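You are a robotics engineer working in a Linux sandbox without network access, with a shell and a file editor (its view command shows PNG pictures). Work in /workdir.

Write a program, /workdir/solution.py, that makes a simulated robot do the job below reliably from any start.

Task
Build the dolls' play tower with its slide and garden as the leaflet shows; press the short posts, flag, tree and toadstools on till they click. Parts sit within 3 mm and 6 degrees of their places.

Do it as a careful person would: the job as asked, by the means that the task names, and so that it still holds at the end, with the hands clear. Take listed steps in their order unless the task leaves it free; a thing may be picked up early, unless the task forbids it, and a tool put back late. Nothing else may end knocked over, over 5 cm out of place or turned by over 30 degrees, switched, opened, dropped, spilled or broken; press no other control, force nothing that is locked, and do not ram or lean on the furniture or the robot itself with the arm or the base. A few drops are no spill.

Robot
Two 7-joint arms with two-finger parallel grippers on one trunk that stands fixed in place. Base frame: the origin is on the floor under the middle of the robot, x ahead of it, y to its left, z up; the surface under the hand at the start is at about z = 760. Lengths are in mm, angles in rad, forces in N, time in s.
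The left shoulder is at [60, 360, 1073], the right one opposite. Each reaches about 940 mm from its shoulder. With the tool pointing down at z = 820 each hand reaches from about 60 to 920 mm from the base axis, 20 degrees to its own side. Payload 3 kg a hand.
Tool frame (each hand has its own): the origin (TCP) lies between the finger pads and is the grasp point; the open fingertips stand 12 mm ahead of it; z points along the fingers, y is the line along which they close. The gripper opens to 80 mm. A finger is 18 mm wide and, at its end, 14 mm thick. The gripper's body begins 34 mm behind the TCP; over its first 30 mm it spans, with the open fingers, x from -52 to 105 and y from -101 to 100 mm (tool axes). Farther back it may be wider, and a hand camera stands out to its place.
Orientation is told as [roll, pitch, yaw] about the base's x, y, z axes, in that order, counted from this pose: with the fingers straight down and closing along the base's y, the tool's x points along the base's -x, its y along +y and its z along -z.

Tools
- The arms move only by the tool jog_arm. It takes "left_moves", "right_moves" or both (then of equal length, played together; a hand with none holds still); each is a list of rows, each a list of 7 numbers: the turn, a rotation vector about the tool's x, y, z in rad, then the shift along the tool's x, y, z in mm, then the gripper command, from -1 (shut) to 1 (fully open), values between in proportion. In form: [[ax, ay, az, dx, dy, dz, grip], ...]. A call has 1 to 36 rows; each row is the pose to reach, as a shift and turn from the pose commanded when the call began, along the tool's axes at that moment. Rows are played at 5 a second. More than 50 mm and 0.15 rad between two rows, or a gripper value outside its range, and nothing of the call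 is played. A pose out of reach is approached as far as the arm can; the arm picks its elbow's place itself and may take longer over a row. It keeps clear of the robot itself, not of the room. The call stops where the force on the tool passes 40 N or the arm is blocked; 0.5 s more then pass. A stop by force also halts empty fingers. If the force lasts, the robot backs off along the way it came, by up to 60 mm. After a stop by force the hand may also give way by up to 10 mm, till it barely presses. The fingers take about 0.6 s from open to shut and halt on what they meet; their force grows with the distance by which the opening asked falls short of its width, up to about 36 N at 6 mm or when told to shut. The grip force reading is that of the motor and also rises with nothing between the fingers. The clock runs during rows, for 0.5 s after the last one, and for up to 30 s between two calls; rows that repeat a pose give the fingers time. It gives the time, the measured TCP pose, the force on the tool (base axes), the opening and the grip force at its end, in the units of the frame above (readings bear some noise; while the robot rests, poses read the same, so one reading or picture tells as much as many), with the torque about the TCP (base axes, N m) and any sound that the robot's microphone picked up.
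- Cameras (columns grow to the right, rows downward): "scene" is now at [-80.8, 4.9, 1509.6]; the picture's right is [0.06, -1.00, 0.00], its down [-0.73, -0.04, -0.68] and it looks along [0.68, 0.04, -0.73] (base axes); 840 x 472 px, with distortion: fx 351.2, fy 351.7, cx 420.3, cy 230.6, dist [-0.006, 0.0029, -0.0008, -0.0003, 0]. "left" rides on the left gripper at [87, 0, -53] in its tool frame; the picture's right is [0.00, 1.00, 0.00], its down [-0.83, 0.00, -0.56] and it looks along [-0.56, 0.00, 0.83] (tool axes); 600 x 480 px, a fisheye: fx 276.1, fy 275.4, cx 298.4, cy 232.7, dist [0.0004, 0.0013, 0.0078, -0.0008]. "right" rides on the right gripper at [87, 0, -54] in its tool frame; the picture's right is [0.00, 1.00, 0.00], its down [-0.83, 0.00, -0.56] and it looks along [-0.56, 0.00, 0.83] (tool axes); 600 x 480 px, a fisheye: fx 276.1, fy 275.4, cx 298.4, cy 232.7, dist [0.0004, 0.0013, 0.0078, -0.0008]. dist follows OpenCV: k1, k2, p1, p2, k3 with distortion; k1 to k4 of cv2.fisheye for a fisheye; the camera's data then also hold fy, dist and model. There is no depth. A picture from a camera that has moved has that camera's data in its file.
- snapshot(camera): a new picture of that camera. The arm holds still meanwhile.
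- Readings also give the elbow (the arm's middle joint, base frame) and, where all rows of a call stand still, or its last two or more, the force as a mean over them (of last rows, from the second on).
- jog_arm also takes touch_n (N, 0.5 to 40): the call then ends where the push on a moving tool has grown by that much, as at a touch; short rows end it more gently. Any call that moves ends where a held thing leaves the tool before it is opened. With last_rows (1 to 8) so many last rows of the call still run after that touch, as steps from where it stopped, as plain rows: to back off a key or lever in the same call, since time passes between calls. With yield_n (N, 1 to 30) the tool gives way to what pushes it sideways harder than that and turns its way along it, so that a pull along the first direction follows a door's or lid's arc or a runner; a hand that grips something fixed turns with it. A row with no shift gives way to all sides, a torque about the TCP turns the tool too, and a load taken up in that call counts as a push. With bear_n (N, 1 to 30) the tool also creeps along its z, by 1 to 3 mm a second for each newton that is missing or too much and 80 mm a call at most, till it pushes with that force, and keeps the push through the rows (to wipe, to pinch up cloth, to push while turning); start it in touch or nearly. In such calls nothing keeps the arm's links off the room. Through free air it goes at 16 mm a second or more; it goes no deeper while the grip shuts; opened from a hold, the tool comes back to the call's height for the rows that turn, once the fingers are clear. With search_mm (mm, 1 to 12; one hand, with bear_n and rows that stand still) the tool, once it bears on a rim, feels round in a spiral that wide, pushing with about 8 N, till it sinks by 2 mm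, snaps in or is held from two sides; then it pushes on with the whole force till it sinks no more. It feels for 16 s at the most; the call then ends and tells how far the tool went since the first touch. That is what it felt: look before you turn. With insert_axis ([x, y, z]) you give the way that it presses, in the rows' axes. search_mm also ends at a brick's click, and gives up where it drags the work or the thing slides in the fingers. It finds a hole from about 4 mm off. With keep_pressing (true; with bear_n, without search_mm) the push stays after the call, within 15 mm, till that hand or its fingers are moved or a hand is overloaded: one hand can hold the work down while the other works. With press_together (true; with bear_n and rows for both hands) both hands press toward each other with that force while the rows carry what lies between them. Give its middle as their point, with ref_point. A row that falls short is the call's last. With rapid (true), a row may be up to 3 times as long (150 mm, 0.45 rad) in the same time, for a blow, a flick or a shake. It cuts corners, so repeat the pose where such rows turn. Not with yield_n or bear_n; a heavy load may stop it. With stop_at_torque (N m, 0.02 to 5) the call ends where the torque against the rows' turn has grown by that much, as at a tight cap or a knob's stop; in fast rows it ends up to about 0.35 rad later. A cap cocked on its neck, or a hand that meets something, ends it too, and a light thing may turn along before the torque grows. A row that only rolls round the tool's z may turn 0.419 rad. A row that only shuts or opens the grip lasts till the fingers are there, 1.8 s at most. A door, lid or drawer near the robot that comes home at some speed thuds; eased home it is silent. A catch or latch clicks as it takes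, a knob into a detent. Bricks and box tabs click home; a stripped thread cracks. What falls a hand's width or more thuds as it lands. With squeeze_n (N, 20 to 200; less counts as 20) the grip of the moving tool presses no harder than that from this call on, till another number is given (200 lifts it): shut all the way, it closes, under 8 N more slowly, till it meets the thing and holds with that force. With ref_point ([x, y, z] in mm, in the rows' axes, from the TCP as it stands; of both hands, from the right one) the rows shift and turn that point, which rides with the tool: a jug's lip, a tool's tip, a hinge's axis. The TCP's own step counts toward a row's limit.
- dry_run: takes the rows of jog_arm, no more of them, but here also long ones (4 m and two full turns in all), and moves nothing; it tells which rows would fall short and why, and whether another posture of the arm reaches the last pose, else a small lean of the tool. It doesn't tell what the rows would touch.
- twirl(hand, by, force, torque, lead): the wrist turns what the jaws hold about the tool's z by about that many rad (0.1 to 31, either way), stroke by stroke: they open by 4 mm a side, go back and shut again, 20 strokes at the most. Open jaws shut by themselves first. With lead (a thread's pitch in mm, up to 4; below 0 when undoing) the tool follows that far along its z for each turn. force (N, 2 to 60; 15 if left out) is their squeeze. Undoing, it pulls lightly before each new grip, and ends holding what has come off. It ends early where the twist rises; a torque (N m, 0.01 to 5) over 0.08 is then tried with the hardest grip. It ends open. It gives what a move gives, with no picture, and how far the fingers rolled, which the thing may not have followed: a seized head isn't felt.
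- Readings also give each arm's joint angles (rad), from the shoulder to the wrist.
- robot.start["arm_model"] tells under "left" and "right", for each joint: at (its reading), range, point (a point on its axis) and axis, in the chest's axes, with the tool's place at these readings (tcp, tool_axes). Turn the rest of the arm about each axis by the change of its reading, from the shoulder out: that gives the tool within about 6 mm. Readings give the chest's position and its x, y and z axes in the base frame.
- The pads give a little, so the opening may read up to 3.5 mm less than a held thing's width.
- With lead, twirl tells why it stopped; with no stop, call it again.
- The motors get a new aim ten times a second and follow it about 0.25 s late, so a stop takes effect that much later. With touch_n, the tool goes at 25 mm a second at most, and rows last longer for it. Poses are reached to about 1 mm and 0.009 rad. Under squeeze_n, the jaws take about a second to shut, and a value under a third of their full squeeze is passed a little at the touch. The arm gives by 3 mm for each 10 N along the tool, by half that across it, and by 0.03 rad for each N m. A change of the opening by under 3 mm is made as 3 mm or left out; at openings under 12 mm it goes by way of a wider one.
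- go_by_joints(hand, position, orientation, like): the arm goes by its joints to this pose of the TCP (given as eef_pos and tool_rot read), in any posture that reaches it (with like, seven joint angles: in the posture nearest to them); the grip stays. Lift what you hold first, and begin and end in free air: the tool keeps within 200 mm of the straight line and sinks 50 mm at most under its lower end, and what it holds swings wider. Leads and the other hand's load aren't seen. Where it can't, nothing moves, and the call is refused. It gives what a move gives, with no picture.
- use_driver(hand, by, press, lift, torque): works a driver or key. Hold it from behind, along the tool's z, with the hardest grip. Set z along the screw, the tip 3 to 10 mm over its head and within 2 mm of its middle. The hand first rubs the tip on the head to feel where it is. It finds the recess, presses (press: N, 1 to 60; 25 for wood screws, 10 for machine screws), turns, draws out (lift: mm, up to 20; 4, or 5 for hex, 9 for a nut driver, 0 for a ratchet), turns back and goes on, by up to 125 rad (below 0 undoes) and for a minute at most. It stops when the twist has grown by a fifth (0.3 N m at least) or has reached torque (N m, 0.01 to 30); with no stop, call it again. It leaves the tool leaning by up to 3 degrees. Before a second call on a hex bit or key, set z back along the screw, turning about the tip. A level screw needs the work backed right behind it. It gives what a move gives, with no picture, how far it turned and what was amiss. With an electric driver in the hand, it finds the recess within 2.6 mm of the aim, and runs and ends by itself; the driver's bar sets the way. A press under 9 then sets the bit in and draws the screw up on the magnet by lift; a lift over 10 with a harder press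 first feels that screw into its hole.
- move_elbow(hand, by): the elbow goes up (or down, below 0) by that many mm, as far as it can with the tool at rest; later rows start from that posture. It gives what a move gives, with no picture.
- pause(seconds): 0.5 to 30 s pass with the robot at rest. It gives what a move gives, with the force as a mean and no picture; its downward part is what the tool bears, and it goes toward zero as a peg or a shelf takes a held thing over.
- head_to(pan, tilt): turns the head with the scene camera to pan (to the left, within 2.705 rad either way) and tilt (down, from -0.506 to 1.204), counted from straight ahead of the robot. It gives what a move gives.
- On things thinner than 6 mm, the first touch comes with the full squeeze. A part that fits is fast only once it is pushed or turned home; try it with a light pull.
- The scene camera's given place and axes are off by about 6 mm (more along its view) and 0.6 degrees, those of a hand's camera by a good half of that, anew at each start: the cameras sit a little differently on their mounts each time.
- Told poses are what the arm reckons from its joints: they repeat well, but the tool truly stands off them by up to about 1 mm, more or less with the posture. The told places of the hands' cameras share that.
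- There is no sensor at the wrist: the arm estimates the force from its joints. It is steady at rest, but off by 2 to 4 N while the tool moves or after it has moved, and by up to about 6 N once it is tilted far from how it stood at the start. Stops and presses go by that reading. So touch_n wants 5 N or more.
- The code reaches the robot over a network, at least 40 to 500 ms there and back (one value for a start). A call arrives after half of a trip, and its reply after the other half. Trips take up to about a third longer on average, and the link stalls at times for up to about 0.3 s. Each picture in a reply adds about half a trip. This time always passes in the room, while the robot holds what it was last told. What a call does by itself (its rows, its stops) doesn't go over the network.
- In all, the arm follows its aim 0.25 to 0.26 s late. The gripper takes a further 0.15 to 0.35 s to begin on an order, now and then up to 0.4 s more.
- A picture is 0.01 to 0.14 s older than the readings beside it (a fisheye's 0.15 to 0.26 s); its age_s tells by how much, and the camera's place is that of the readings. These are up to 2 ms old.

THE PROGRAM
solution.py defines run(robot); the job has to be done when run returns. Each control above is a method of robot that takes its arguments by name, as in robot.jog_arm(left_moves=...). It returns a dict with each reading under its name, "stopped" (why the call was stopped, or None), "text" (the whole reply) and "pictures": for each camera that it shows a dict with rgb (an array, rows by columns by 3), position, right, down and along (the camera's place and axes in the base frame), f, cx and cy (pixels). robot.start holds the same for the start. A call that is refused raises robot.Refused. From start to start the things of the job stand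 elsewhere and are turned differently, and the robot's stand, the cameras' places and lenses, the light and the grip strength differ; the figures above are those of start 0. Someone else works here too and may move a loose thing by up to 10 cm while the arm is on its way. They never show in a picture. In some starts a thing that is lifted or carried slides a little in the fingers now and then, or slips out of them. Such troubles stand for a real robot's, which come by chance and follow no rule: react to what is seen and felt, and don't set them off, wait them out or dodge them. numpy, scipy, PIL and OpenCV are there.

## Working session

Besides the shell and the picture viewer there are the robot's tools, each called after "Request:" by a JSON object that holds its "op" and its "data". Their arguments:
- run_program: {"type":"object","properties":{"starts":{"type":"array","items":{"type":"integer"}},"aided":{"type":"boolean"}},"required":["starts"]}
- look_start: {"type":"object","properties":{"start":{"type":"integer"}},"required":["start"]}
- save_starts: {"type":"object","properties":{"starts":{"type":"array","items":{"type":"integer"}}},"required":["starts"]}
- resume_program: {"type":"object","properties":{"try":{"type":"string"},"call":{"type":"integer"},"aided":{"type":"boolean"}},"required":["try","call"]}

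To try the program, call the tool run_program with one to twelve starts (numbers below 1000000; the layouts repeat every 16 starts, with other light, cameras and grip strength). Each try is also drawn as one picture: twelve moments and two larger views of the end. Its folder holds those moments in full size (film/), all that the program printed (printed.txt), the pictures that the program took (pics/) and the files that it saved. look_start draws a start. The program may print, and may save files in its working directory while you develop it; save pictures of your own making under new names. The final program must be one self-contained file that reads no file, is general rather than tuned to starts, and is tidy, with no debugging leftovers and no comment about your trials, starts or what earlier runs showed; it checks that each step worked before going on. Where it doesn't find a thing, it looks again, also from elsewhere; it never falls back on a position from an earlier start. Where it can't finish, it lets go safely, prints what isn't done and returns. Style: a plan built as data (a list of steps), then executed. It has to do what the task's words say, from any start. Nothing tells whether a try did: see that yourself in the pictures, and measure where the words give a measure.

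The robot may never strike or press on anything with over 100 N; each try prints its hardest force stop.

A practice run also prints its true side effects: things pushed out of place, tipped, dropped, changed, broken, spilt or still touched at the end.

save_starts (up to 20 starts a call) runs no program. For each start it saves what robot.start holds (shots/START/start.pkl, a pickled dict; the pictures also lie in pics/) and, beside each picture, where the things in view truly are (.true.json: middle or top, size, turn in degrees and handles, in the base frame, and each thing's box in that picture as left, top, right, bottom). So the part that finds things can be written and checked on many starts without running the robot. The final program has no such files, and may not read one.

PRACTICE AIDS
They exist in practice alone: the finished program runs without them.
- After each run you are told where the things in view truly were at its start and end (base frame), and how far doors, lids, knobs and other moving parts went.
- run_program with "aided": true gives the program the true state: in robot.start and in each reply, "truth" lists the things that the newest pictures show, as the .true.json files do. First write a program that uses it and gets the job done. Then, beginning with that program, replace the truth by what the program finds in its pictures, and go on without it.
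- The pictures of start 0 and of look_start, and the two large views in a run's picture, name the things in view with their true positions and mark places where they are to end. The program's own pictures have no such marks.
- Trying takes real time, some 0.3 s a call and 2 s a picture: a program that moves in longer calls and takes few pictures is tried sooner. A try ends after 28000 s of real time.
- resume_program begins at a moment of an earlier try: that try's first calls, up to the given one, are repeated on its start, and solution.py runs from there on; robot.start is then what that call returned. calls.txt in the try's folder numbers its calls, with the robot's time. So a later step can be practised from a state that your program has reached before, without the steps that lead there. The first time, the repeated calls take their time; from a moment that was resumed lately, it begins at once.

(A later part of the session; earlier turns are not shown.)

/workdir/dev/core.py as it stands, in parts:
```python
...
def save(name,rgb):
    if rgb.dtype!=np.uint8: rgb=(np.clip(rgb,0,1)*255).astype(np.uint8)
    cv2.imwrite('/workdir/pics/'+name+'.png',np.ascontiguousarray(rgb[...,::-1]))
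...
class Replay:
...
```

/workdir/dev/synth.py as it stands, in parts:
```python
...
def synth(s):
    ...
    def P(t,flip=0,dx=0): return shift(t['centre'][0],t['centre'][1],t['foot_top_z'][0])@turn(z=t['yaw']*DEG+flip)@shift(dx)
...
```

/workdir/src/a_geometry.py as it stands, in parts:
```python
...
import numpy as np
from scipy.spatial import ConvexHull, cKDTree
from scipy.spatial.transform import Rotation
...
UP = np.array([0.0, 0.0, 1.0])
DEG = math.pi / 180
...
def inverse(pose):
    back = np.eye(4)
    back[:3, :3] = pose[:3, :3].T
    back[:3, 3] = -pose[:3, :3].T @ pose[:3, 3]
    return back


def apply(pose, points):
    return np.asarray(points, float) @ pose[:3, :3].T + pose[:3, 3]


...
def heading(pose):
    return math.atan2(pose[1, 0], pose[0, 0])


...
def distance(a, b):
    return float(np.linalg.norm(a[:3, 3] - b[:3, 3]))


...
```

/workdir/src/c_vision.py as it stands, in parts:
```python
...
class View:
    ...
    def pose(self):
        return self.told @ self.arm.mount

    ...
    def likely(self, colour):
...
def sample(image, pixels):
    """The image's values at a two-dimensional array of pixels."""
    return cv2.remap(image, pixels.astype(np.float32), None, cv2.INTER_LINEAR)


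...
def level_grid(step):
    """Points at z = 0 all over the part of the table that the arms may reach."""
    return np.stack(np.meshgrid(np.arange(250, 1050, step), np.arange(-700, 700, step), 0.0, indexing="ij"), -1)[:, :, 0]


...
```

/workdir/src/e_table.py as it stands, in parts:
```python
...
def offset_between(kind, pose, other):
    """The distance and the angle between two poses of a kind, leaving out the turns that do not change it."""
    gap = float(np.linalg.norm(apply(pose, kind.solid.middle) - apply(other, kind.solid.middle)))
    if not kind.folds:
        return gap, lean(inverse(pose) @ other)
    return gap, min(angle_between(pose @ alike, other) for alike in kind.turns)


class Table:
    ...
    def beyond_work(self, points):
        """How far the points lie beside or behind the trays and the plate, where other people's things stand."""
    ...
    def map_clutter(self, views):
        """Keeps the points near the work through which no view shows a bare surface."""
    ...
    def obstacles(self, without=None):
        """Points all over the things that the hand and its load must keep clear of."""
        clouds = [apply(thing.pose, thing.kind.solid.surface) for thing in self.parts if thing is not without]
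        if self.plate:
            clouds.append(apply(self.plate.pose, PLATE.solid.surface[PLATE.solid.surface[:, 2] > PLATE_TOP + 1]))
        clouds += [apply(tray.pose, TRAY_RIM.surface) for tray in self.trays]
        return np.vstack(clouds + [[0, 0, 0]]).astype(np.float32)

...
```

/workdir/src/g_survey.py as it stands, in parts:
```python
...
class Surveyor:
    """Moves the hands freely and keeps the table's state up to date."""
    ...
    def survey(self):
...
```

```bash
cd /workdir && cat src/e_table.py src/f_planner.py
```

```text
# ---------------------------------------------------------------------------
# What lies on the table, as far as the pictures have shown it
# ---------------------------------------------------------------------------

GOOD_SHARE = 0.45
LYING = (6, 6, 1.0, 0.003, 0.003, 0.12)


@dataclass(eq=False)
class Thing:
    kind: Kind
    pose: np.ndarray
    seen_from: float = math.inf       # the distance of the camera that gave the pose
    step: Step = None                 # the step that built it in
    lost: bool = False

    @property
    def middle(self):
        return apply(self.pose, self.kind.solid.middle)

    def outside(self, points):
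        """How far the points lie beside the thing's outline on the table; below 0 within it."""
        return (np.abs(apply(inverse(self.pose), points)[..., :2]) - self.kind.solid.high[:2]).max(-1)


def varied(kind, pose, values):
    """The pose, shifted and turned about the kind's middle along the axes in which it is given."""
    middle = apply(pose, kind.solid.middle)
    return shift(*middle) @ nudge(values) @ shift(*-middle) @ pose


def offset_between(kind, pose, other):
    """The distance and the angle between two poses of a kind, leaving out the turns that do not change it."""
    gap = float(np.linalg.norm(apply(pose, kind.solid.middle) - apply(other, kind.solid.middle)))
    if not kind.folds:
        return gap, lean(inverse(pose) @ other)
    return gap, min(angle_between(pose @ alike, other) for alike in kind.turns)


class Table:
    def __init__(self):
        self.height = 760.0
        self.plate = None
        self.trays, self.parts = [], []
        self.clutter = np.zeros((0, 3), np.float32)

    @property
    def things(self):
        return self.parts + [self.plate] * (self.plate is not None)

    def floor(self, points):
        """The height of the table, tray or plate under the points."""
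        heights = np.full(points.shape[:-1], self.height)
        for tray in self.trays:
            heights[tray.outside(points) < 0] = self.height + TRAY_FLOOR
        if self.plate:
            heights[self.plate.outside(points) < 0] = self.height + PLATE_TOP
        return heights

    def beyond_work(self, points):
        """How far the points lie beside or behind the trays and the plate, where other people's things stand."""
        bases = self.trays + [self.plate] * (self.plate is not None)
        if not bases:
            return np.full(points.shape[:-1], 200.0)
        gaps = np.min([base.outside(points) for base in bases], axis=0)
        front = min(apply(base.pose, base.kind.solid.corners)[:, 0].min() for base in bases)
        return np.minimum(gaps, points[..., 0] - front)

    def map_clutter(self, views):
        """Keeps the points near the work through which no view shows a bare surface."""
        points = (level_grid(8.0).reshape(-1, 1, 3) + np.outer(self.height + np.arange(16, 270, 8.0), UP))
        beyond = self.beyond_work(points[:, 0])
        points = points[(beyond > 8) & (beyond < 140)]
        hidden, bare = np.zeros(points.shape[:2]), np.zeros(points.shape[:2], bool)
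        for view in views:
            pixels = view.pixels(apply(inverse(view.pose), points))
            shown = sample(view.open_part, pixels) > 0.9
            surface = np.maximum.reduce([view.likely(colour) for colour in ("white", "sand", "lawn")])
            clear = sample(cv2.blur(surface, (7, 7)), pixels) > 0.85
            bare |= shown & clear
            hidden += shown & ~clear
        self.clutter = points[~bare & (hidden >= 3)].astype(np.float32)

    def obstacles(self, without=None):
        """Points all over the things that the hand and its load must keep clear of."""
        clouds = [apply(thing.pose, thing.kind.solid.surface) for thing in self.parts if thing is not without]
        if self.plate:
            clouds.append(apply(self.plate.pose, PLATE.solid.surface[PLATE.solid.surface[:, 2] > PLATE_TOP + 1]))
        clouds += [apply(tray.pose, TRAY_RIM.surface) for tray in self.trays]
        return np.vstack(clouds + [[0, 0, 0]]).astype(np.float32)

    def blockers(self, view, kind, pose, without=None):
        """The hand and the things that may hide a part of the kind at this pose, in the camera's frame."""
        to_camera = inverse(view.pose)
        target = apply(to_camera @ pose, kind.solid.middle)
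        found = [(view.hand, to_camera @ view.tool)]
        for thing in self.parts:
            middle, radius = apply(to_camera, thing.middle), thing.kind.solid.radius
            along = np.clip(middle @ unit(target), 0, np.linalg.norm(target))
            if thing is not without and np.linalg.norm(middle - along * unit(target)) < radius + kind.solid.radius:
                found.append((thing.kind.solid, to_camera @ thing.pose))
        return found

    def sights(self, views, kind, pose, without=None):
        """What there is to fit of a kind at about this pose."""
        looks = kind.looks + [(PLATE_HOLES, "dark")] * (kind is PLATE)
        return [(view, shape, colour, blockers) for view in views
                for blockers in [self.blockers(view, kind, pose, without)] for shape, colour in looks]

    def fitted(self, views, kind, pose, sigmas=LYING, reaches=(6, 3, 2), without=None):
        """The pose near the given one that the views show, and how well they do."""
        sights = self.sights(views, kind, pose, without)
        to_cameras = [inverse(sight[0].pose) for sight in sights]

        def poses_at(values):
            moved = varied(kind, pose, values)
            return [to_camera @ moved for to_camera in to_cameras]

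        result = fit(sights, poses_at, sigmas, reaches)
        return varied(kind, pose, result.values), result

    def overlaps(self, kind, pose, without=None):
        """Whether a kind at this pose would be in the same place as a known thing."""
        points = apply(pose, kind.solid.surface[::5])
        middle = apply(pose, kind.solid.middle)
        for thing in self.trays if kind is TRAY else self.parts:
            apart = np.linalg.norm(thing.middle - middle)
            if thing is without or apart > thing.kind.solid.radius + kind.solid.radius:
                continue
            if apart < 10 or (thing.kind.solid.gap(apply(inverse(thing.pose), points)) < -1).mean() > 0.03:
                return True
        return False

    def search(self, views, kind, allowed=None, rests=None, without=None):
        """Yields the poses at which the views show the kind, best guess first; allowed picks the places to try."""
        if kind in (TRAY, PLATE):
            found = flat_guesses(views, kind, self.height)
        else:
            found = [guess for rest in rests or [shift(z=kind.raised)] for guess in guesses(views, kind, rest, self.floor, allowed)]
        found.sort(key=lambda guess: -guess[0])
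        tried = []
        while found and found[0][0] > 0.15 and len(tried) < 10:
            place = apply(found[0][1], kind.solid.middle)
            here = [np.linalg.norm(apply(pose, kind.solid.middle) - place) < 0.6 * kind.solid.radius for _, pose in found]
            rivals = []
            for (score, pose), near in zip(found, here):
                if near and score > 0.6 * found[0][0] and len(rivals) < 4:
                    if all(offset_between(kind, pose, rival)[1] > 0.45 for rival in rivals):
                        rivals.append(pose)
            found = [guess for guess, near in zip(found, here) if not near]
            tried.append(place)
            fits = [self.fitted(views, kind, pose, reaches=(8, 5, 3, 2), without=without) for pose in rivals]
            pose, result = max(fits, key=lambda pair: pair[1].matched * pair[1].share)
            if result.share > (0.3 if kind is TRAY else GOOD_SHARE) and result.matched > 25 and not self.overlaps(kind, pose, without):
                yield pose, result

    def on_trays(self, points):
        return np.any([tray.outside(points) < 5 for tray in self.trays] + [np.zeros(points.shape[:-1], bool)], axis=0)

    def move_plate(self, pose):
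        """Takes a new pose of the plate, with what is built on it."""
        for part in self.parts:
            if part.step:
                part.pose = pose @ inverse(self.plate.pose) @ part.pose
        self.plate.pose = pose


def anywhere(points):
    return np.ones(points.shape[:-1], bool)


def around(place, radius):
    return lambda points: np.linalg.norm(points[..., :2] - place[:2], axis=-1) < radius


# ---------------------------------------------------------------------------
# Choosing grips and ways
# ---------------------------------------------------------------------------

# The least gap that each of the hand's boxes keeps from other things.
BOX_GAPS = np.array([1.5, 2, 2, 3, 4, 4, 5, 5, 6, 8], np.float32)
FOREARM_RADIUS = 70.0
GREATEST_LEAN = 62 * DEG
TILTS = [0] + [sign * tilt for tilt in [*range(8, 65, 8), *range(75, 166, 15)] for sign in (1, -1)] + [180]
CANT = 13 * DEG


def box_gaps(boxes, points):
    """The distance from each box, mirrored in y, to the nearest of the points."""
    points = points[(points[:, 2] < 45) & (np.abs(points[:, :2]) < 145).all(1)]
    x, y, z = points[:, 0], np.abs(points[:, 1]), points[:, 2]
    squares = sum(np.maximum(np.maximum(boxes[:, 0, k, None] - along, along - boxes[:, 1, k, None]), 0) ** 2
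                  for k, along in enumerate((x, y, z)))
    return np.sqrt(squares.min(1, initial=900))


def in_frame(pose, points):
    return (points - pose[:3, 3].astype(np.float32)) @ pose[:3, :3].astype(np.float32)


@cache
def swept_boxes(opening):
    """The hand's boxes with all the room that they pass through on the way in along the fingers."""
    boxes = hand_boxes(opening).copy()
    boxes[:, 0, 2] = -400
    return boxes


@cache
def hand_corners(opening):
    corners = np.array([box(*corners.T) for corners in hand_boxes(opening)])
    return np.concatenate([corners, corners * [1, -1, 1]], axis=1)


@dataclass(eq=False)
class Grip:
    pinch: Pinch
    tool: np.ndarray          # in the part's frame
    cost: float

    @property
    def opening(self):
        return max(self.pinch.width + 11, 15.0)


@cache
def grips(kind):
    """The ways in which the hand fits round a kind of part, simplest first."""
    found = []
    for pinch in kind.pinches:
        for yaw in pinch.yaws:
            for tilt in TILTS:
                for rank, back in enumerate(pinch.backs):
                    tool = shift(*pinch.point) @ turn(z=yaw * DEG) @ turn(y=tilt * DEG) @ FINGERS_DOWN @ shift(z=-back)
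                    grip = Grip(pinch, tool, pinch.cost + 0.6 * rank + min((tilt / 25) ** 2, 2 + abs(tilt) / 20))
                    points = in_frame(tool, kind.solid.surface.astype(np.float32))
                    if (box_gaps(swept_boxes(grip.opening), points).min() > 1
                            and box_gaps(hand_boxes(pinch.width + 1)[1:], points).min() > 0.5):
                        found.append(grip)
    return sorted(found, key=lambda grip: grip.cost)


@dataclass
class Reach:
    """One hand's way to hold a part where it lies, or where it is to lie."""
    arm: Arm
    grip: Grip
    part: np.ndarray
    tool: np.ndarray
    cost: float


class Planner:
    """Judges poses and ways of the hands among the things on the table, apart from the one that is handled."""

    def __init__(self, table, handled=None, refused=()):
        self.table, self.refused = table, refused
        self.points = table.obstacles(handled)
        self.crops = {}

    def near(self, pose):
        """The obstacles and the clutter that a hand at about this pose could touch."""
        cell = tuple((pose[:3, 3] / 20).round())
        if cell not in self.crops:
            middle = np.array(cell) * 20
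            self.crops[cell] = [points[(np.linalg.norm(points[:, :2] - middle[:2], axis=1) < 300) & (points[:, 2] > middle[2] - 90)]
                                for points in (self.points, self.table.clutter)]
        return self.crops[cell]

    def room(self, arm, pose, opening, swept=False):
        """By how much the hand and forearm stay clear of the kit and the surface, and of the clutter."""
        boxes = swept_boxes(opening) if swept else hand_boxes(opening)
        corners = apply(pose, hand_corners(opening))
        above = (corners[..., 2] - self.table.floor(corners)).min(1) - BOX_GAPS
        if above.min() < 0:
            return float(above.min()), 0.0
        forearm = arm.forearm(pose).astype(np.float32)
        rooms = []
        for points in self.near(pose):
            high = points[points[:, 2] > forearm[:, 2].min() - FOREARM_RADIUS - 25]
            to_forearm = np.linalg.norm(high[:, None] - forearm, axis=2).min(initial=forearm[:, 2].min() - self.table.height - 30)
            rooms.append(min((box_gaps(boxes, in_frame(pose, points)) - BOX_GAPS).min(), to_forearm - FOREARM_RADIUS))
        return float(min(rooms[0], above[2:].min())), float(rooms[1])

    def overhang(self, pose, opening):
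        """How far the hand stands out low over the part of the table where other things are."""
        corners = apply(pose, hand_corners(opening)).reshape(-1, 3)
        lowness = np.clip((self.table.height + 270 - corners[:, 2]) / 120, 0, 1)
        return float(max((self.table.beyond_work(corners) * lowness).max(), 0))

    def strain(self, arm, pose, opening, lift, bound):
        """How awkward a pose is from which the hand rises straight by lift; infinite if that is over bound."""
        raised = shift(z=lift) @ pose
        if pose[2, 2] > -math.cos(GREATEST_LEAN) or not (arm.reaches(pose) and arm.reaches(raised)):
            return math.inf
        if any(arm is other and distance(pose, bad) < 15 and angle_between(pose, bad) < 0.2 for other, bad in self.refused):
            return math.inf
        spin = arm.spin(pose)
        cost = ((max(arm.stretch(raised) - 650, 0) / 40) ** 2 + 0.05 * abs(spin)
                + max(1 - min(spin - SPIN_RANGE[0], SPIN_RANGE[1] - spin) / 0.4, 0) ** 2
                + (max(self.overhang(pose, opening) - 20, 0) / 45) ** 2)
        for at in (pose, raised):
            if cost >= bound:
                return math.inf
            room, to_clutter = self.room(arm, at, opening, swept=True)
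            cost += 0.5 * (max(7 - room, 0) / 4) ** 2 + (max(12 - to_clutter, 0) / 4) ** 2 if room >= 0 else math.inf
        return cost if cost < bound else math.inf

    def reach(self, arm, grip, kind, pose, lift, bound=math.inf, taking=False):
        """The least awkward way to hold a part at a pose with this grip, or None."""
        best = None
        for cant in (0, CANT, -CANT) if taking and grip.pinch.cants else (0,):
            for alike in kind.turns:
                tool, extra = pose @ alike @ grip.tool @ turn(x=cant), 3.0 * (cant != 0)
                cost = extra + self.strain(arm, tool, grip.opening, lift, bound - extra)
                if cost < bound:
                    best, bound = Reach(arm, grip, pose @ alike, tool, cost), cost
        return best

    def transfer(self, arms, kind, source, target, lift, bound=math.inf):
        """The best (cost, take, put) that bring a part from one pose to another in one grip, or None."""
        best = None
        for grip in grips(kind):
            for arm in arms:
                take = grip.cost < bound and self.reach(arm, grip, kind, source, 15, bound - grip.cost, taking=True)
                put = take and self.reach(arm, grip, kind, target, lift, bound - grip.cost - take.cost)
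                if put:
                    bound = grip.cost + take.cost + put.cost
                    best = bound, take, put
        return best

    @cached_property
    def tree(self):
        return cKDTree(np.vstack([self.points, self.table.clutter]))

    def least_room(self, arm, poses, opening, load):
        """The least room along the poses for the hand and for its load, given as points in the tool's frame."""
        least = math.inf
        for pose in poses:
            least = min(least, *self.room(arm, pose, opening))
            if load is not None:
                points = apply(pose, load)
                least = min(least, self.tree.query(points, distance_upper_bound=30)[0].min() - 2,
                            (points[:, 2] - self.table.floor(points)).min())
        return least

    def way_up(self, arm, pose, height, opening, load=None, straight=0.0):
        """Waypoints from a pose up to a height: first plumb by straight, then plumb or back along the fingers."""
        first = shift(z=straight) @ pose
        rise = height - first[2, 3]
        ways = []
        for direction in (UP, -pose[:3, 2])[::1 if load is not None else -1]:
            poses = [shift(*direction * part / direction[2]) @ first for part in np.linspace(0, max(rise, 0), int(rise / 12) + 2)]
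            way = [first] + [pose for pose in poses if arm.reaches(pose)][-1:] + [arm.drawn_in(poses[-1])]
            room = self.least_room(arm, arm.through(way, 12)[1:], opening, load)
            ways.append((room, way))
            if room > 3:
                break
        return max(ways, key=lambda pair: pair[0])[1]

    def route(self, arm, goal, opening, load=None, straight=(0.0, 0.0)):
        """The waypoints up from where the hand is, and those from above the goal down to it."""
        lowest = max(arm.aim[2, 3] + straight[0], goal[2, 3] + straight[1])
        for height in np.arange(lowest, max(lowest + 1, self.table.height + 480), 20):
            up, down = (self.way_up(arm, end, height, opening, load, part) for end, part in zip((arm.aim, goal), straight))
            across = arm.through([up[-1], down[-1]], 25)
            overhangs = [self.overhang(pose, opening) for pose in across]
            if (max(overhangs) < max(overhangs[0], overhangs[-1], 25) + 10 and all(map(arm.reaches, across[1:]))
                    and all(self.least_room(arm, [pose], opening, load) > 16 for pose in across)):
                return up, down[::-1]
        raise Trouble("there is no free way for the hand")
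```

```bash
cd /workdir && cat src/g_survey.py dev/core.py dev/synth.py dev/rec.py dev/x_survey.py; ls runs; ls start0 start0/pics; ls pics
```

```text
# ---------------------------------------------------------------------------
# Moving about and looking
# ---------------------------------------------------------------------------

# Spin and tilt (degrees) of the hand and the camera's distance for the views of the plate that calibrate a camera.
CALIBRATION_VIEWS = [(0, 0, 260), (75, 25, 215), (0, -18, 290), (-85, 5, 250), (-170, 32, 200), (-170, 0, 250)]
LOOKOUTS = [(540, 330), (620, 110), (760, 330), (420, 200)]
GUARD = 9.0


class Surveyor:
    """Moves the hands freely and keeps the table's state up to date."""

    def __init__(self, robot):
        self.arms = [Arm(robot, "left"), Arm(robot, "right")]
        self.table = Table()

    def upright(self, arm, x, y, height):
        """The pose with the fingers down at a height above the table, as nearly as the arm reaches."""
        return arm.drawn_in(arm.posed(np.array([x, y, self.table.height + height]), -UP, 0.0))

    def checked(self, stopped):
        if stopped:
            raise Trouble(f"the arm stopped: {stopped}")

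    def travel(self, arm, goal):
        """Takes an empty hand to a pose in free air."""
        up, down = Planner(self.table).route(arm, goal, arm.opening)
        self.checked(arm.move(up + down + [goal], 38))

    def park(self, arm):
        rest = self.upright(arm, 380, arm.side * 520, 340)
        if distance(arm.aim, rest) > 20:
            self.travel(arm, rest)

    def call_up(self, arm):
        """Gets the other hand out of the way."""
        for other in self.arms:
            if other is not arm:
                self.park(other)

    def find_bases(self):
        """Finds the plate and the trays; gives the views that were taken."""
        table, views = self.table, []
        for x, y in LOOKOUTS:
            for arm in sorted(self.arms, key=lambda arm: -abs(arm.aim[1, 3])):
                if abs(y) < 250:
                    self.call_up(arm)
                self.travel(arm, self.upright(arm, x, arm.side * y, 330))
                views.append(arm.look())
            table.plate = next((Thing(PLATE, pose) for pose, _ in table.search(views, PLATE)), None)
            table.trays = []
            for pose, _ in table.search(views, TRAY):
                table.trays.append(Thing(TRAY, pose))
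            if table.plate and len(table.trays) >= 2:
                break
        if not table.plate:
            raise Trouble("the plate is not to be seen")
        return views

    def calibrate(self, arm):
        """Finds how the camera really sits on the hand, from views of the plate; gives the views."""
        table, views = self.table, []
        for spin, tilt, distance_off in CALIBRATION_VIEWS:
            self.travel(arm, arm.outlook(table.plate.middle, distance_off, spin * DEG, tilt * DEG))
            views.append(arm.look())
        plate, mount = table.plate.pose, arm.mount
        sights = table.sights(views, PLATE, plate)

        def poses_at(values):
            moved = varied(PLATE, plate, values[:6])
            return [inverse(sight[0].told @ mount @ nudge(values[6:])) @ moved for sight in sights]

        result = fit(sights, poses_at, (8, 8, 2, 0.002, 0.002, 0.05, 3, 3, 3, 0.01, 0.01, 0.01), (14, 7, 3, 2))
        print(f"{arm.name} camera: off by {result.values[6:9].round(1)} mm, {result.share:.0%} of the plate's outline fits")
        if result.share < 0.6:
            raise Trouble("the views of the plate do not agree")
        arm.mount = mount @ nudge(result.values[6:])
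        table.plate.pose = varied(PLATE, plate, result.values[:6])
        table.height = table.plate.pose[2, 3]
        return views

    def view_tray(self, arm, tray):
        views = []
        x, y = tray.middle[:2]
        for ahead, outward, height in ((-100, -30, 220), (-30, 110, 290), (120, 90, 290), (90, -40, 220)):
            self.travel(arm, self.upright(arm, x + ahead, y + arm.side * outward, height))
            views.append(arm.look())
        return views

    def take_stock(self, views, allowed):
        """Adds the parts of the kit that are still missing, where the views show them."""
        for kind, count in KIT:
            missing = count - sum(part.kind is kind for part in self.table.parts)
            for pose, _ in islice(self.table.search(views, kind, allowed), missing):
                self.table.parts.append(Thing(kind, pose, 300))

    def survey(self):
        table = self.table
        views, tray_views = self.find_bases(), {}
        for arm in self.arms:
            self.call_up(arm)
            views += self.calibrate(arm)
            for tray in table.trays:
                if tray.middle[1] * arm.side > 0:
                    tray_views[tray] = self.view_tray(arm, tray)
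        for tray, seen in tray_views.items():
            tray.pose = table.fitted(seen, TRAY, shift(z=table.height - tray.pose[2, 3]) @ tray.pose, reaches=(10, 5, 3))[0]
            self.take_stock(seen, lambda points: tray.outside(points) < 5)
            views += seen
        table.map_clutter(views)


import glob,pickle,sys,os,json,time
for _f in sorted(glob.glob('/workdir/src/[a-y]_*.py')):
    exec(compile(open(_f).read(),_f,'exec'))
class FakeRobot:
    class Refused(Exception): pass
    def __init__(s,start): s.start=start
def save(name,rgb):
    if rgb.dtype!=np.uint8: rgb=(np.clip(rgb,0,1)*255).astype(np.uint8)
    cv2.imwrite('/workdir/pics/'+name+'.png',np.ascontiguousarray(rgb[...,::-1]))
def overlay(view,items,k=4,pad=14,size=None,flip=True,whole=False):
    """items: (shape, pose in camera frame)"""
    px=np.vstack([view.pixels(apply(T,s.outline(inverse(T)[:3,3],2000)[0])) for s,T in items]+[np.zeros((0,2))])
    px=px[(np.abs(px)<2000).all(1)]
    if whole or not len(px): lo=np.zeros(2);hi=view.size
    else: lo=np.maximum(px.min(0)-pad,0).astype(int); hi=np.minimum(px.max(0)+pad,view.size).astype(int)
    if size:
        k=min(size[0]/(hi-lo)[0],size[1]/(hi-lo)[1]); c=(lo+hi)/2; W,H=size
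    else:
        c=(lo+hi)/2; W,H=((hi-lo)*k).astype(int)
    M=np.array([[k,0,W/2-k*c[0]],[0,k,H/2-k*c[1]]])
    if flip: M=np.array([[-k,0,W/2+k*c[0]],[0,-k,H/2+k*c[1]]])
    im=(np.clip(cv2.warpAffine(view.rgb,M,(int(W),int(H)),flags=cv2.INTER_CUBIC),0,1)*255).astype(np.uint8)
    for u in px@M[:,:2].T+M[:,2]:
        cv2.circle(im,(int(round(u[0]*16)),int(round(u[1]*16))),14 if k>1.6 else 6,(255,255,0),-1,cv2.LINE_AA,4)
    return im
def ortho(view,cam,o,ex,ey,w,h,res=5,step=10,grid=True):
    u=(np.arange(int(w*res))+.5)/res-w/2; v=h/2-(np.arange(int(h*res))+.5)/res
    P=np.asarray(o,float)+u[None,:,None]*np.asarray(ex,float)+v[:,None,None]*np.asarray(ey,float)
    im=(np.clip(cv2.remap(view.rgb,view.pixels(apply(inverse(cam),P)).astype(np.float32),None,cv2.INTER_CUBIC),0,1)*255).astype(np.uint8)
    if grid:
      for k in range(-60,61):
        x=int(round((k*step+w/2)*res-.5)); y=int(round((h/2-k*step)*res-.5))
        if 0<=x<im.shape[1]:
            im[::4,x]=(255,255,255) if k else (0,0,255); cv2.putText(im,str(k*step),(x+2,12),0,.4,(0,0,0),1)
        if 0<=y<im.shape[0]:
            im[y,::4]=(255,255,255) if k else (0,0,255); cv2.putText(im,str(k*step),(2,y-2),0,.4,(0,0,0),1)
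    return im
def tile(ims,cols):
    H=max(i.shape[0] for i in ims); W=max(i.shape[1] for i in ims)
    ims=[np.pad(i,((0,H-i.shape[0]),(0,W-i.shape[1]),(0,0))) for i in ims]
    ims+= [np.zeros_like(ims[0])]*(-len(ims)%cols)
    return np.vstack([np.hstack(ims[i:i+cols]) for i in range(0,len(ims),cols)])
def truth(s):
    T={}
    for c in ['scene','left','right']:
        for t in json.load(open(f'/workdir/shots/{s}/pics/000_{c}.true.json'))['things']:
            T[(t['name'],tuple(t['centre']))]=t
    o={}
    for t in T.values(): o.setdefault(t['name'],[]).append(t)
    return o
np.set_printoptions(precision=2,suppress=True,linewidth=160)
class Replay:
    class Refused(Exception): pass
    class End(BaseException): pass
    def __init__(s,folder,stop=None):
        f=glob.glob(f'/workdir/runs/{folder}*/rec.pkl')[0]
        s.start,s.log=pickle.load(open(f,'rb')); s.n=0; s.stop=stop
    def __getattr__(s,name):
        def call(**kw):
            if s.n>=len(s.log) or s.n==s.stop: raise s.End()
            nm,k,rep=s.log[s.n]; s.n+=1
            if nm!=name: print('replay diverged at',s.n,nm,name); raise s.End()
            if isinstance(rep,tuple): raise s.Refused(rep[1])
            rep=dict(rep)
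            if rep.get('pictures'): rep['pictures']={c:{**p,'rgb':cv2.imdecode(p['rgb'],1)} for c,p in rep['pictures'].items()}
            return rep
        return call
from core import *
def synth(s):
    tr=truth(s); T=Table()
    def P(t,flip=0,dx=0): return shift(t['centre'][0],t['centre'][1],t['foot_top_z'][0])@turn(z=t['yaw']*DEG+flip)@shift(dx)
    T.plate=Thing(PLATE,P(tr['tower lawn plate'][0]))
    d=P(tr['tower deck'][0])@turn(z=np.pi/2); sp=P(tr['toy sandpit'][0])@turn(z=np.pi/2); d[2,3]=sp[2,3]=760
    T.trays=[Thing(TRAY,d@shift(23,-30)),Thing(TRAY,sp@shift(-42,45))]
    add=lambda k,p:T.parts.append(Thing(k,p))
    add(DECK,d@shift(z=12)); add(ROOF,d@shift(138,-2,4)); add(RAILING,d@shift(0,-94,5)); add(RAILING,d@shift(138,-94,5))
    for y in(36,-8,-52,-96): add(SHORT_POST,d@shift(-133,y,5)); add(TALL_POST,d@shift(-88,y,4))
    add(SANDPIT,sp@shift(z=4)); add(LADDER,P(tr['toy ladder'][0],np.pi,-1.8)); add(SLIDE,P(tr['slide chute'][0]))
    add(TRUNK,sp@shift(-90,2,5)); add(CROWN,sp@shift(-89,91,4)); add(FLAG,sp@shift(-175,-2.5,4)@turn(z=-np.pi/2))
    add(TOADSTOOL,sp@shift(-175,48,4)); add(TOADSTOOL,sp@shift(-175,106,4))
    st=pickle.load(open(f'/workdir/shots/{s}/start.pkl','rb')); R=FakeRobot(st)
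    return T,[Arm(R,'left'),Arm(R,'right')]
def tilt_of(g): return round(math.degrees(math.atan2(g.tool[2,0],-g.tool[2,2])))
if __name__=='__main__':
  for s in map(int,sys.argv[1:]):
    T,arms=synth(s); print('start',s,T.plate.pose[:2,3],round(heading(T.plate.pose)/DEG))
    for st in PLAN:
        t=time.time(); best=None
        for p in T.parts:
            if p.kind is st.kind and not p.step:
                pl=Planner(T,p); r=pl.transfer(arms,p.kind,p.pose,T.plate.pose@st.seat,st.travel+8,best[0] if best else math.inf)
                if r: best=r+(p,pl)
                last=p
        if best:
            c,a,b,p,pl=best; g=a.grip
            print(f' {st.name:13s}{a.arm.name[0]} c{c:5.1f} tilt{tilt_of(g):4d} g{g.cost:4.1f} | '+' | '.join(f'c{r.cost:4.1f} spin{r.arm.spin(r.tool)/DEG:5.0f} str{r.arm.stretch(r.tool):4.0f} room{pl.room(r.arm,r.tool,g.opening,True):5.1f} ov{pl.overhang(r.tool,g.opening):3.0f}' for r in(a,b)),f'{time.time()-t:.1f}s')
        else: p=last; print(' ',st.name,'NONE',f'{time.time()-t:.1f}s')
        p.step=st; p.pose=T.plate.pose@st.seat
# dev only: records replies for replay
import pickle as _pk, traceback as _tb, time as _tm
class _Rec:
    def __init__(s,r): s._r=r; s.start=r.start; s.Refused=r.Refused; s.log=[]
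    def __getattr__(s,name):
        f=getattr(s._r,name)
        def call(**kw):
            try: rep=f(**kw)
            except s.Refused as e:
                s.log.append((name,kw,('refused',str(e)))); print('REFUSED',name,e); raise
            d=dict(rep)
            if d.get('pictures'): d['pictures']={c:{**p,'rgb':cv2.imencode('.png',np.asarray(p['rgb']))[1]} for c,p in d['pictures'].items()}
            s.log.append((name,kw,d)); return rep
        return call
_run=run
def run(robot):
    r=_Rec(robot); t=_tm.time()
    try: _run(r)
    except Exception: print(_tb.format_exc())
    finally:
        _pk.dump((robot.start,r.log),open('rec.pkl','wb')); print('calls',len(r.log),'real s',round(_tm.time()-t),'cpu s',round(_tm.process_time()))
def run(robot):
    s=Surveyor(robot); s.survey()
    print([p.kind.name for p in s.table.parts].__len__(), len(s.table.clutter), s.table.height)
002_start1
003_start0
004_start6
005_start6
006_start6
007_start6
008_start0
008_start5
start0:
pics

start0/pics:
000_left.json
000_left.png
000_right.json
000_right.png
000_scene.json
000_scene.png
all0.png
all1.png
v.png
v1.png
v2.png
```

View /workdir/start0/pics/000_scene.png

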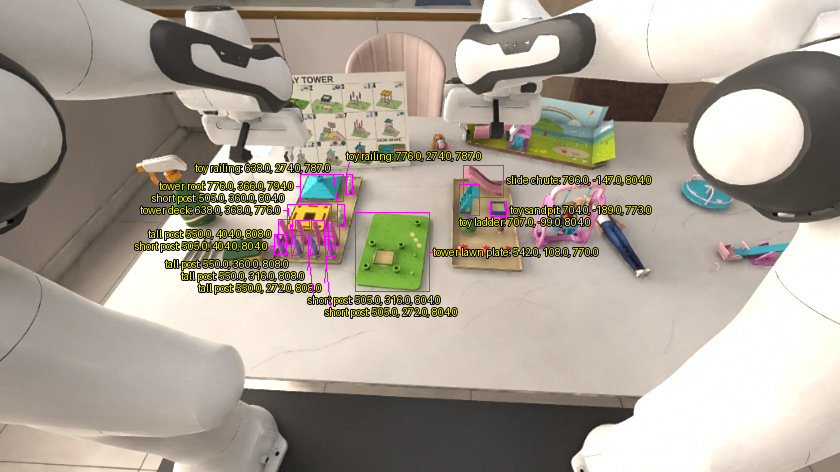

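```bash
cd /workdir/dev && sed -i "s/room{pl.room(r.arm,r.tool,g.opening,True):5.1f}/room{pl.room(r.arm,r.tool,g.opening,True)[0]:5.1f},{pl.room(r.arm,r.tool,g.opening,True)[1]:3.0f}/" synth.py && cat > t7.py <<'EOF'
from synth import *
R=Replay(sys.argv[1]); S=Surveyor(R); S.survey(); T=S.table
pickle.dump(([(t.kind.name,t.pose) for t in T.parts],T.plate.pose,[t.pose for t in T.trays],T.clutter,T.height),open(f'/tmp/tab_{sys.argv[1]}.pkl','wb'))
s=int(sys.argv[1].split('start')[1]); T2,_=synth(s)
print('plate',T.plate.pose[:3,3],heading(T.plate.pose)/DEG,T2.plate.pose[:3,3],heading(T2.plate.pose)/DEG)
for p in T.parts:
    q=min((q for q in T2.parts if q.kind is p.kind),key=lambda q:distance(p.pose,q.pose))
    print(p.kind.name,p.pose[:3,3],p.pose[:3,3]-q.pose[:3,3],round(offset_between(p.kind,p.pose,q.pose)[1]/DEG,1))
im=np.full((600,1100,3),255,np.uint8)
def px(P): return np.column_stack([550-P[:,1]*.8,600-(P[:,0]-250)*.8]).astype(int)
O=T.obstacles()
for u in px(O): im[np.clip(u[1],0,599),np.clip(u[0],0,1099)]=(0,120,0)
C=T.clutter[np.argsort(T.clutter[:,2])]
for u,z in zip(px(C),C[:,2]-760): cv2.rectangle(im,tuple(u-3),tuple(u+3),(int(min(z,255)),0,int(255-min(z,255))),-1)
save('v',im)
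EOF
python t7.py 008_start0
```

```text
left camera: off by [0.9 2.3 1.2] mm, 90% of the plate's outline fits
right camera: off by [ 2.5 -2.6 -1.4] mm, 91% of the plate's outline fits
plate [543.76 108.1  760.52] -4.135066868831572 [542. 108. 760.] -3.0
roof [775.48 365.46 764.72] [-0.52 -0.54  0.72] 0.4
deck [637.35 368.84 771.8 ] [-0.65  0.84 -0.2 ] 0.5
short post [504.22 404.46 765.46] [-0.78  0.46  0.46] 0.0
short post [503.15 273.9  765.52] [-1.85  1.9   0.52] 0.0
short post [504.2  360.71 765.4 ] [-0.8   0.71  0.4 ] 0.0
short post [503.54 317.69 765.44] [-1.46  1.69  0.44] 0.0
tall post [548.34 272.52 764.51] [-1.66  0.52  0.51] 0.0
tall post [549.12 360.55 764.35] [-0.88  0.55  0.35] 0.0
tall post [549.22 404.17 764.4 ] [-0.78  0.17  0.4 ] 0.0
tall post [548.58 316.46 764.51] [-1.42  0.46  0.51] 0.0
railing [636.56 274.82 765.29] [-1.44  0.82  0.29] 1.0
railing [774.83 273.86 765.34] [-1.17 -0.14  0.34] 0.1
slide [ 797.6  -147.98  764.76] [ 1.6  -0.98  0.76] 1.1
ladder [709.63 -96.42 764.52] [2.59 0.78 0.52] 1.0
crown [619.34 -95.22 764.76] [2.74 1.24 0.76] 0.0
sandpit [ 705.75 -188.    764.7 ] [1.75 1.   0.7 ] 1.3
toadstool [534.17 -76.7  764.37] [3.29 3.26 0.37] 0.0
toadstool [ 532.3  -136.99  764.36] [2.44 0.96 0.36] 0.0
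trunk [ 616.36 -187.25  765.32] [ 2.32 -1.83  0.32] 0.0
flag [ 530.66 -189.33  764.42] [ 1.68 -0.88  0.42] 2.5
```

View /workdir/pics/v.png

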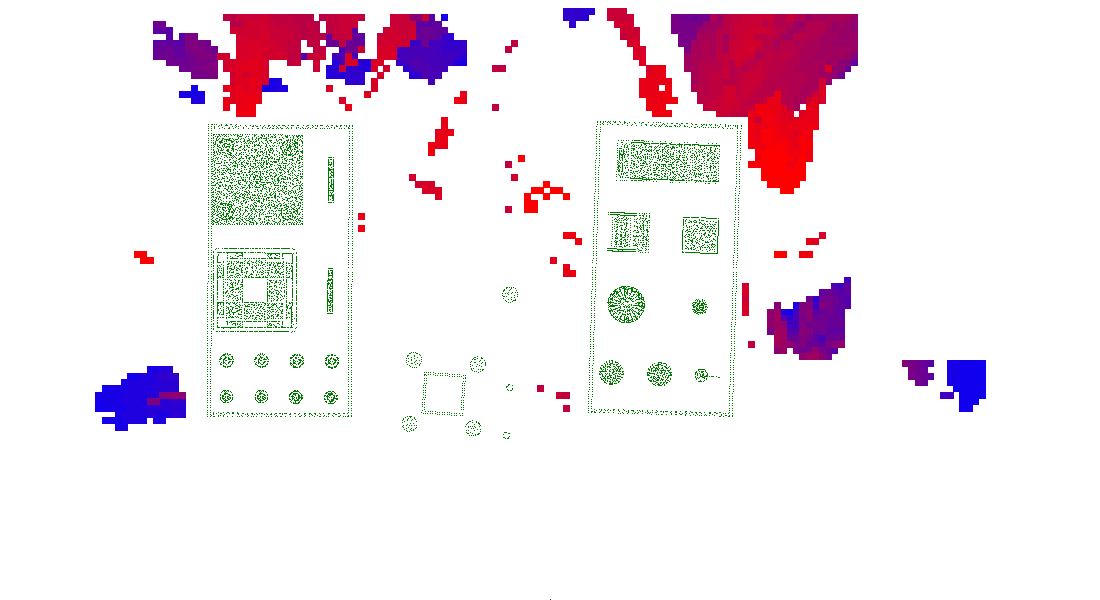

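```bash
cd /workdir/dev && python t7.py 008_start5 | head -4; cp /workdir/pics/v.png /workdir/pics/v1.png; cat /workdir/runs/008_start0/printed.txt | head -30
```

```text
left camera: off by [-2.  -0.9 -2.2] mm, 87% of the plate's outline fits
right camera: off by [-1.7  1.1 -0.6] mm, 94% of the plate's outline fits
plate [630.78 -26.38 760.88] 2.5226790376042447 [630. -26. 760.] 2.0
roof [878.8  214.45 764.63] [0.79 1.04 0.63] 0.3
left camera: off by [0.9 2.3 1.2] mm, 90% of the plate's outline fits
right camera: off by [ 2.5 -2.6 -1.4] mm, 91% of the plate's outline fits
20 5754 760.5178045025287
calls 46 real s 97 cpu s 22
```

```bash
cd /workdir && python - <<'EOF'
import re
p='src/e_table.py'; s=open(p).read()
old=s[s.index("    def map_clutter"):s.index("    def obstacles")]
new='''    def map_clutter(self, views):
        """Keeps the points near the work that stand on the table and through which no view shows a bare surface."""
        grid = level_grid(8.0)[:, :, None] + np.outer(self.height + np.arange(16, 270, 8.0), UP)
        beyond = self.beyond_work(grid[:, :, 0])
        nearby = (beyond > 8) & (beyond < 140)
        points = grid[nearby]
        hidden, bare = np.zeros(points.shape[:2]), np.zeros(points.shape[:2], bool)
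        for view in views:
            pixels = view.pixels(apply(inverse(view.pose), points))
            shown = sample(view.open_part, pixels) > 0.9
            surface = np.maximum.reduce([view.likely(colour) for colour in ("white", "sand", "lawn")])
            clear = sample(cv2.blur(surface, (7, 7)), pixels) > 0.85
            bare |= shown & clear
            hidden += shown & ~clear
        filled = np.zeros(grid.shape[:3], bool)
        filled[nearby] = ~bare & (hidden >= 3)
        lumps = ndimage.label(ndimage.binary_dilation(filled), np.ones((3, 3, 3)))[0]
        self.clutter = grid[filled & np.isin(lumps, lumps[:, :, :3])].astype(np.float32)

'''
s=s.replace(old,new); open(p,'w').write(s)
p='src/a_geometry.py'; s=open(p).read()
s=s.replace("from scipy.spatial import ConvexHull","from scipy import ndimage\nfrom scipy.spatial import ConvexHull"); open(p,'w').write(s)
EOF
cd dev; (python synth.py 0 1 2 3 4 5 6 7 > /tmp/s0.txt &  python synth.py 8 9 10 11 12 13 14 15 > /tmp/s1.txt; wait); head -21 /tmp/s0.txt; cat /tmp/s0.txt /tmp/s1.txt | awk '/^start/{print} /NONE/{print} {for(i=1;i<=NF;i++) if($i=="c"||$i~/^c[0-9]/){c=($i=="c")?$(i+1):substr($i,2); if(c+0>6) print; break}}' | cut -c1-150
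```

```text
start 0 [542. 108.] -3
 sandpit      r c  6.2 tilt  24 g 2.3 | c 2.8 spin   93 str 568 room  2.0, 22 ov 78 | c 1.1 spin   45 str 650 room  1.2, 22 ov 27 0.8s
 short post 1 l c  0.1 tilt  -8 g 0.1 | c 0.0 spin   45 str 349 room  7.2, 22 ov 22 | c 0.0 spin    0 str 371 room 22.0, 22 ov 19 1.2s
 short post 2 r c  1.1 tilt -24 g 0.9 | c 0.2 spin   33 str 658 room  6.2, 22 ov 35 | c 0.0 spin   -6 str 515 room 20.2, 22 ov 11 0.9s
 short post 3 l c  1.6 tilt -24 g 0.9 | c 0.6 spin   22 str 298 room  3.2, 22 ov 35 | c 0.1 spin  -76 str 440 room  6.7, 22 ov 23 0.6s
 short post 4 l c  1.8 tilt   0 g 0.0 | c 1.8 spin   -6 str 362 room  5.6, 22 ov 79 | c 0.0 spin  -12 str 437 room  7.5, 22 ov 25 0.2s
 deck         l c  0.3 tilt   0 g 0.0 | c 0.3 spin -177 str 498 room  5.6, 22 ov 17 | c 0.0 spin   20 str 400 room 18.7, 22 ov 20 0.1s
 ladder       r c  0.5 tilt   0 g 0.0 | c 0.1 spin  -67 str 613 room  7.6, 22 ov 12 | c 0.5 spin -124 str 536 room  4.1, 22 ov 19 0.1s
 slide        r c  1.4 tilt  -8 g 0.1 | c 1.2 spin  -73 str 679 room 22.0, 22 ov 54 | c 0.2 spin -135 str 646 room 10.9, 22 ov 30 0.1s
 railing 1    l c  0.3 tilt   0 g 0.0 | c 0.1 spin -172 str 501 room 15.5, 22 ov 13 | c 0.2 spin   28 str 431 room 14.4, 22 ov 37 0.1s
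 railing 2    l c  1.6 tilt   0 g 0.0 | c 1.6 spin    7 str 636 room  9.5, 22 ov 77 | c 0.0 spin   19 str 396 room 14.4, 22 ov 14 0.0s
 tall post 1  l c  0.0 tilt   0 g 0.0 | c 0.0 spin  -40 str 406 room  8.2, 22 ov 25 | c 0.0 spin    0 str 396 room 18.3, 22 ov 14 0.1s
 tall post 2  l c  0.1 tilt   0 g 0.0 | c 0.1 spin   45 str 404 room  8.2, 22 ov 27 | c 0.0 spin   -8 str 361 room 14.5, 22 ov 16 0.1s
 tall post 3  l c  0.1 tilt   0 g 0.0 | c 0.1 spin   25 str 411 room 12.3, 22 ov 30 | c 0.0 spin  -19 str 467 room 16.6, 22 ov 17 0.1s
 tall post 4  l c  0.2 tilt   0 g 0.0 | c 0.2 spin   85 str 406 room 22.0, 22 ov 32 | c 0.0 spin    3 str 436 room  6.6, 22 ov 17 0.0s
 roof         l c  0.1 tilt   0 g 0.0 | c 0.1 spin   45 str 630 room 22.0, 22 ov 33 | c 0.0 spin  -21 str 425 room 22.0, 22 ov  6 0.2s
 trunk        r c  0.4 tilt   8 g 0.1 | c 0.2 spin  -25 str 522 room 22.0, 22 ov 41 | c 0.1 spin   23 str 645 room 14.9, 22 ov 29 0.2s
 flag         l c  0.6 tilt   0 g 0.0 | c 0.1 spin  -42 str 639 room 16.3, 22 ov 31 | c 0.5 spin   24 str 428 room  3.1, 22 ov  2 0.1s
 toadstool 1  r c  2.6 tilt -24 g 1.5 | c 0.1 spin   37 str 382 room  7.5, 22 ov 33 | c 1.0 spin   27 str 426 room  2.2, 22 ov 36 4.8s
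 toadstool 2  r c  2.1 tilt -24 g 1.5 | c 0.1 spin  -57 str 419 room  7.9, 22 ov 34 | c 0.5 spin  -57 str 482 room  4.4, 22 ov 37 2.5s
 crown        r c  0.1 tilt   0 g 0.0 | c 0.0 spin  -49 str 533 room 20.0, 22 ov 24 | c 0.0 spin   24 str 616 room 12.5, 22 ov 22 0.1s
start 0 [542. 108.] -3
 sandpit      r c  6.2 tilt  24 g 2.3 | c 2.8 spin   93 str 568 room  2.0, 22 ov 78 | c 1.1 spin   45 str 650 room  1.2, 22 ov 27 0.8s
start 1 [692. -23.] -167
 sandpit      r c  6.1 tilt  24 g 2.3 | c 2.5 spin   82 str 621 room  2.0, 22 ov 78 | c 1.2 spin -163 str 584 room  1.2, 22 ov 31 0.4s
start 2 [557. 105.] 161
 sandpit      r c  6.1 tilt  24 g 2.3 | c 2.7 spin   90 str 642 room  2.0, 22 ov 78 | c 1.2 spin   52 str 657 room  1.2, 22 ov 31 0.3s
 slide        r c  7.0 tilt -16 g 3.4 | c 3.5 spin  -78 str 676 room 22.0, 22 ov 18 | c 0.1 spin   71 str 559 room  5.9, 22 ov 20 0.0s
start 3 [706.  -9.] -24
  railing 2 NONE 0.1s
start 4 [630. -60.] -90
  railing 2 NONE 0.1s
start 5 [630. -26.] 2
 sandpit      r c  6.8 tilt  24 g 2.3 | c 3.4 spin   78 str 689 room  2.0, 22 ov 78 | c 1.1 spin   28 str 647 room  1.2, 22 ov  5 0.3s
 slide        r c  8.0 tilt  16 g 3.4 | c 4.5 spin   89 str 695 room 22.0, 22 ov 37 | c 0.1 spin   26 str 655 room  5.9, 22 ov 20 0.0s
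start 6 [613.  36.] -91
 sandpit      r c  6.1 tilt  24 g 2.3 | c 2.6 spin   87 str 615 room  2.0, 22 ov 78 | c 1.2 spin -131 str 573 room  1.2, 22 ov 11 0.4s
 railing 2    l c  6.6 tilt  32 g 1.6 | c 3.0 spin   11 str 678 room  1.0, 22 ov 73 | c 2.0 spin  -61 str 650 room 10.8, 22 ov 83 0.1s
start 7 [614. -60.] -175
start 8 [697.  87.] 177
 sandpit      r c  6.4 tilt  24 g 2.3 | c 2.9 spin   96 str 624 room  2.0, 22 ov 78 | c 1.2 spin -135 str 644 room  1.2, 22 ov 26 0.7s
  ladder NONE 0.2s
start 9 [619. -10.] -167
 sandpit      r c  6.2 tilt  24 g 2.3 | c 2.8 spin   83 str 673 room  2.0, 22 ov 78 | c 1.1 spin  -65 str 642 room  1.2, 22 ov 17 0.4s
 slide        r c  7.5 tilt -16 g 3.4 | c 4.1 spin  -86 str 691 room 22.0, 22 ov 19 | c 0.1 spin   23 str 493 room  5.9, 22 ov 20 0.0s
start 10 [599.  48.] -91
 sandpit      r c  6.1 tilt  24 g 2.3 | c 2.6 spin   90 str 569 room  2.0, 22 ov 78 | c 1.2 spin -130 str 571 room  1.2, 22 ov 17 0.4s
  railing 2 NONE 0.1s
start 11 [525. -73.] -8
 sandpit      r c  6.1 tilt  24 g 2.3 | c 2.5 spin   82 str 571 room  2.0, 22 ov 78 | c 1.3 spin   38 str 529 room  1.2, 22 ov 40 0.4s
start 12 [658. -42.] -9
 slide        r c  7.5 tilt -16 g 3.4 | c 3.7 spin  -86 str 682 room 22.0, 22 ov 18 | c 0.4 spin -147 str 665 room  5.9, 22 ov 35 0.0s
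start 13 [ 635. -103.] 162
start 14 [672.  35.] -88
 sandpit      r c  6.2 tilt  24 g 2.3 | c 2.7 spin   87 str 664 room  2.0, 22 ov 78 | c 1.2 spin -138 str 614 room  1.2, 22 ov 11 0.3s
 slide        r c  7.7 tilt -16 g 3.4 | c 4.2 spin  -81 str 693 room 22.0, 22 ov 19 | c 0.1 spin  -67 str 599 room  5.9, 22 ov 16 0.0s
  railing 2 NONE 0.1s
start 15 [623. -64.] -93
  railing 2 NONE 0.1s
```

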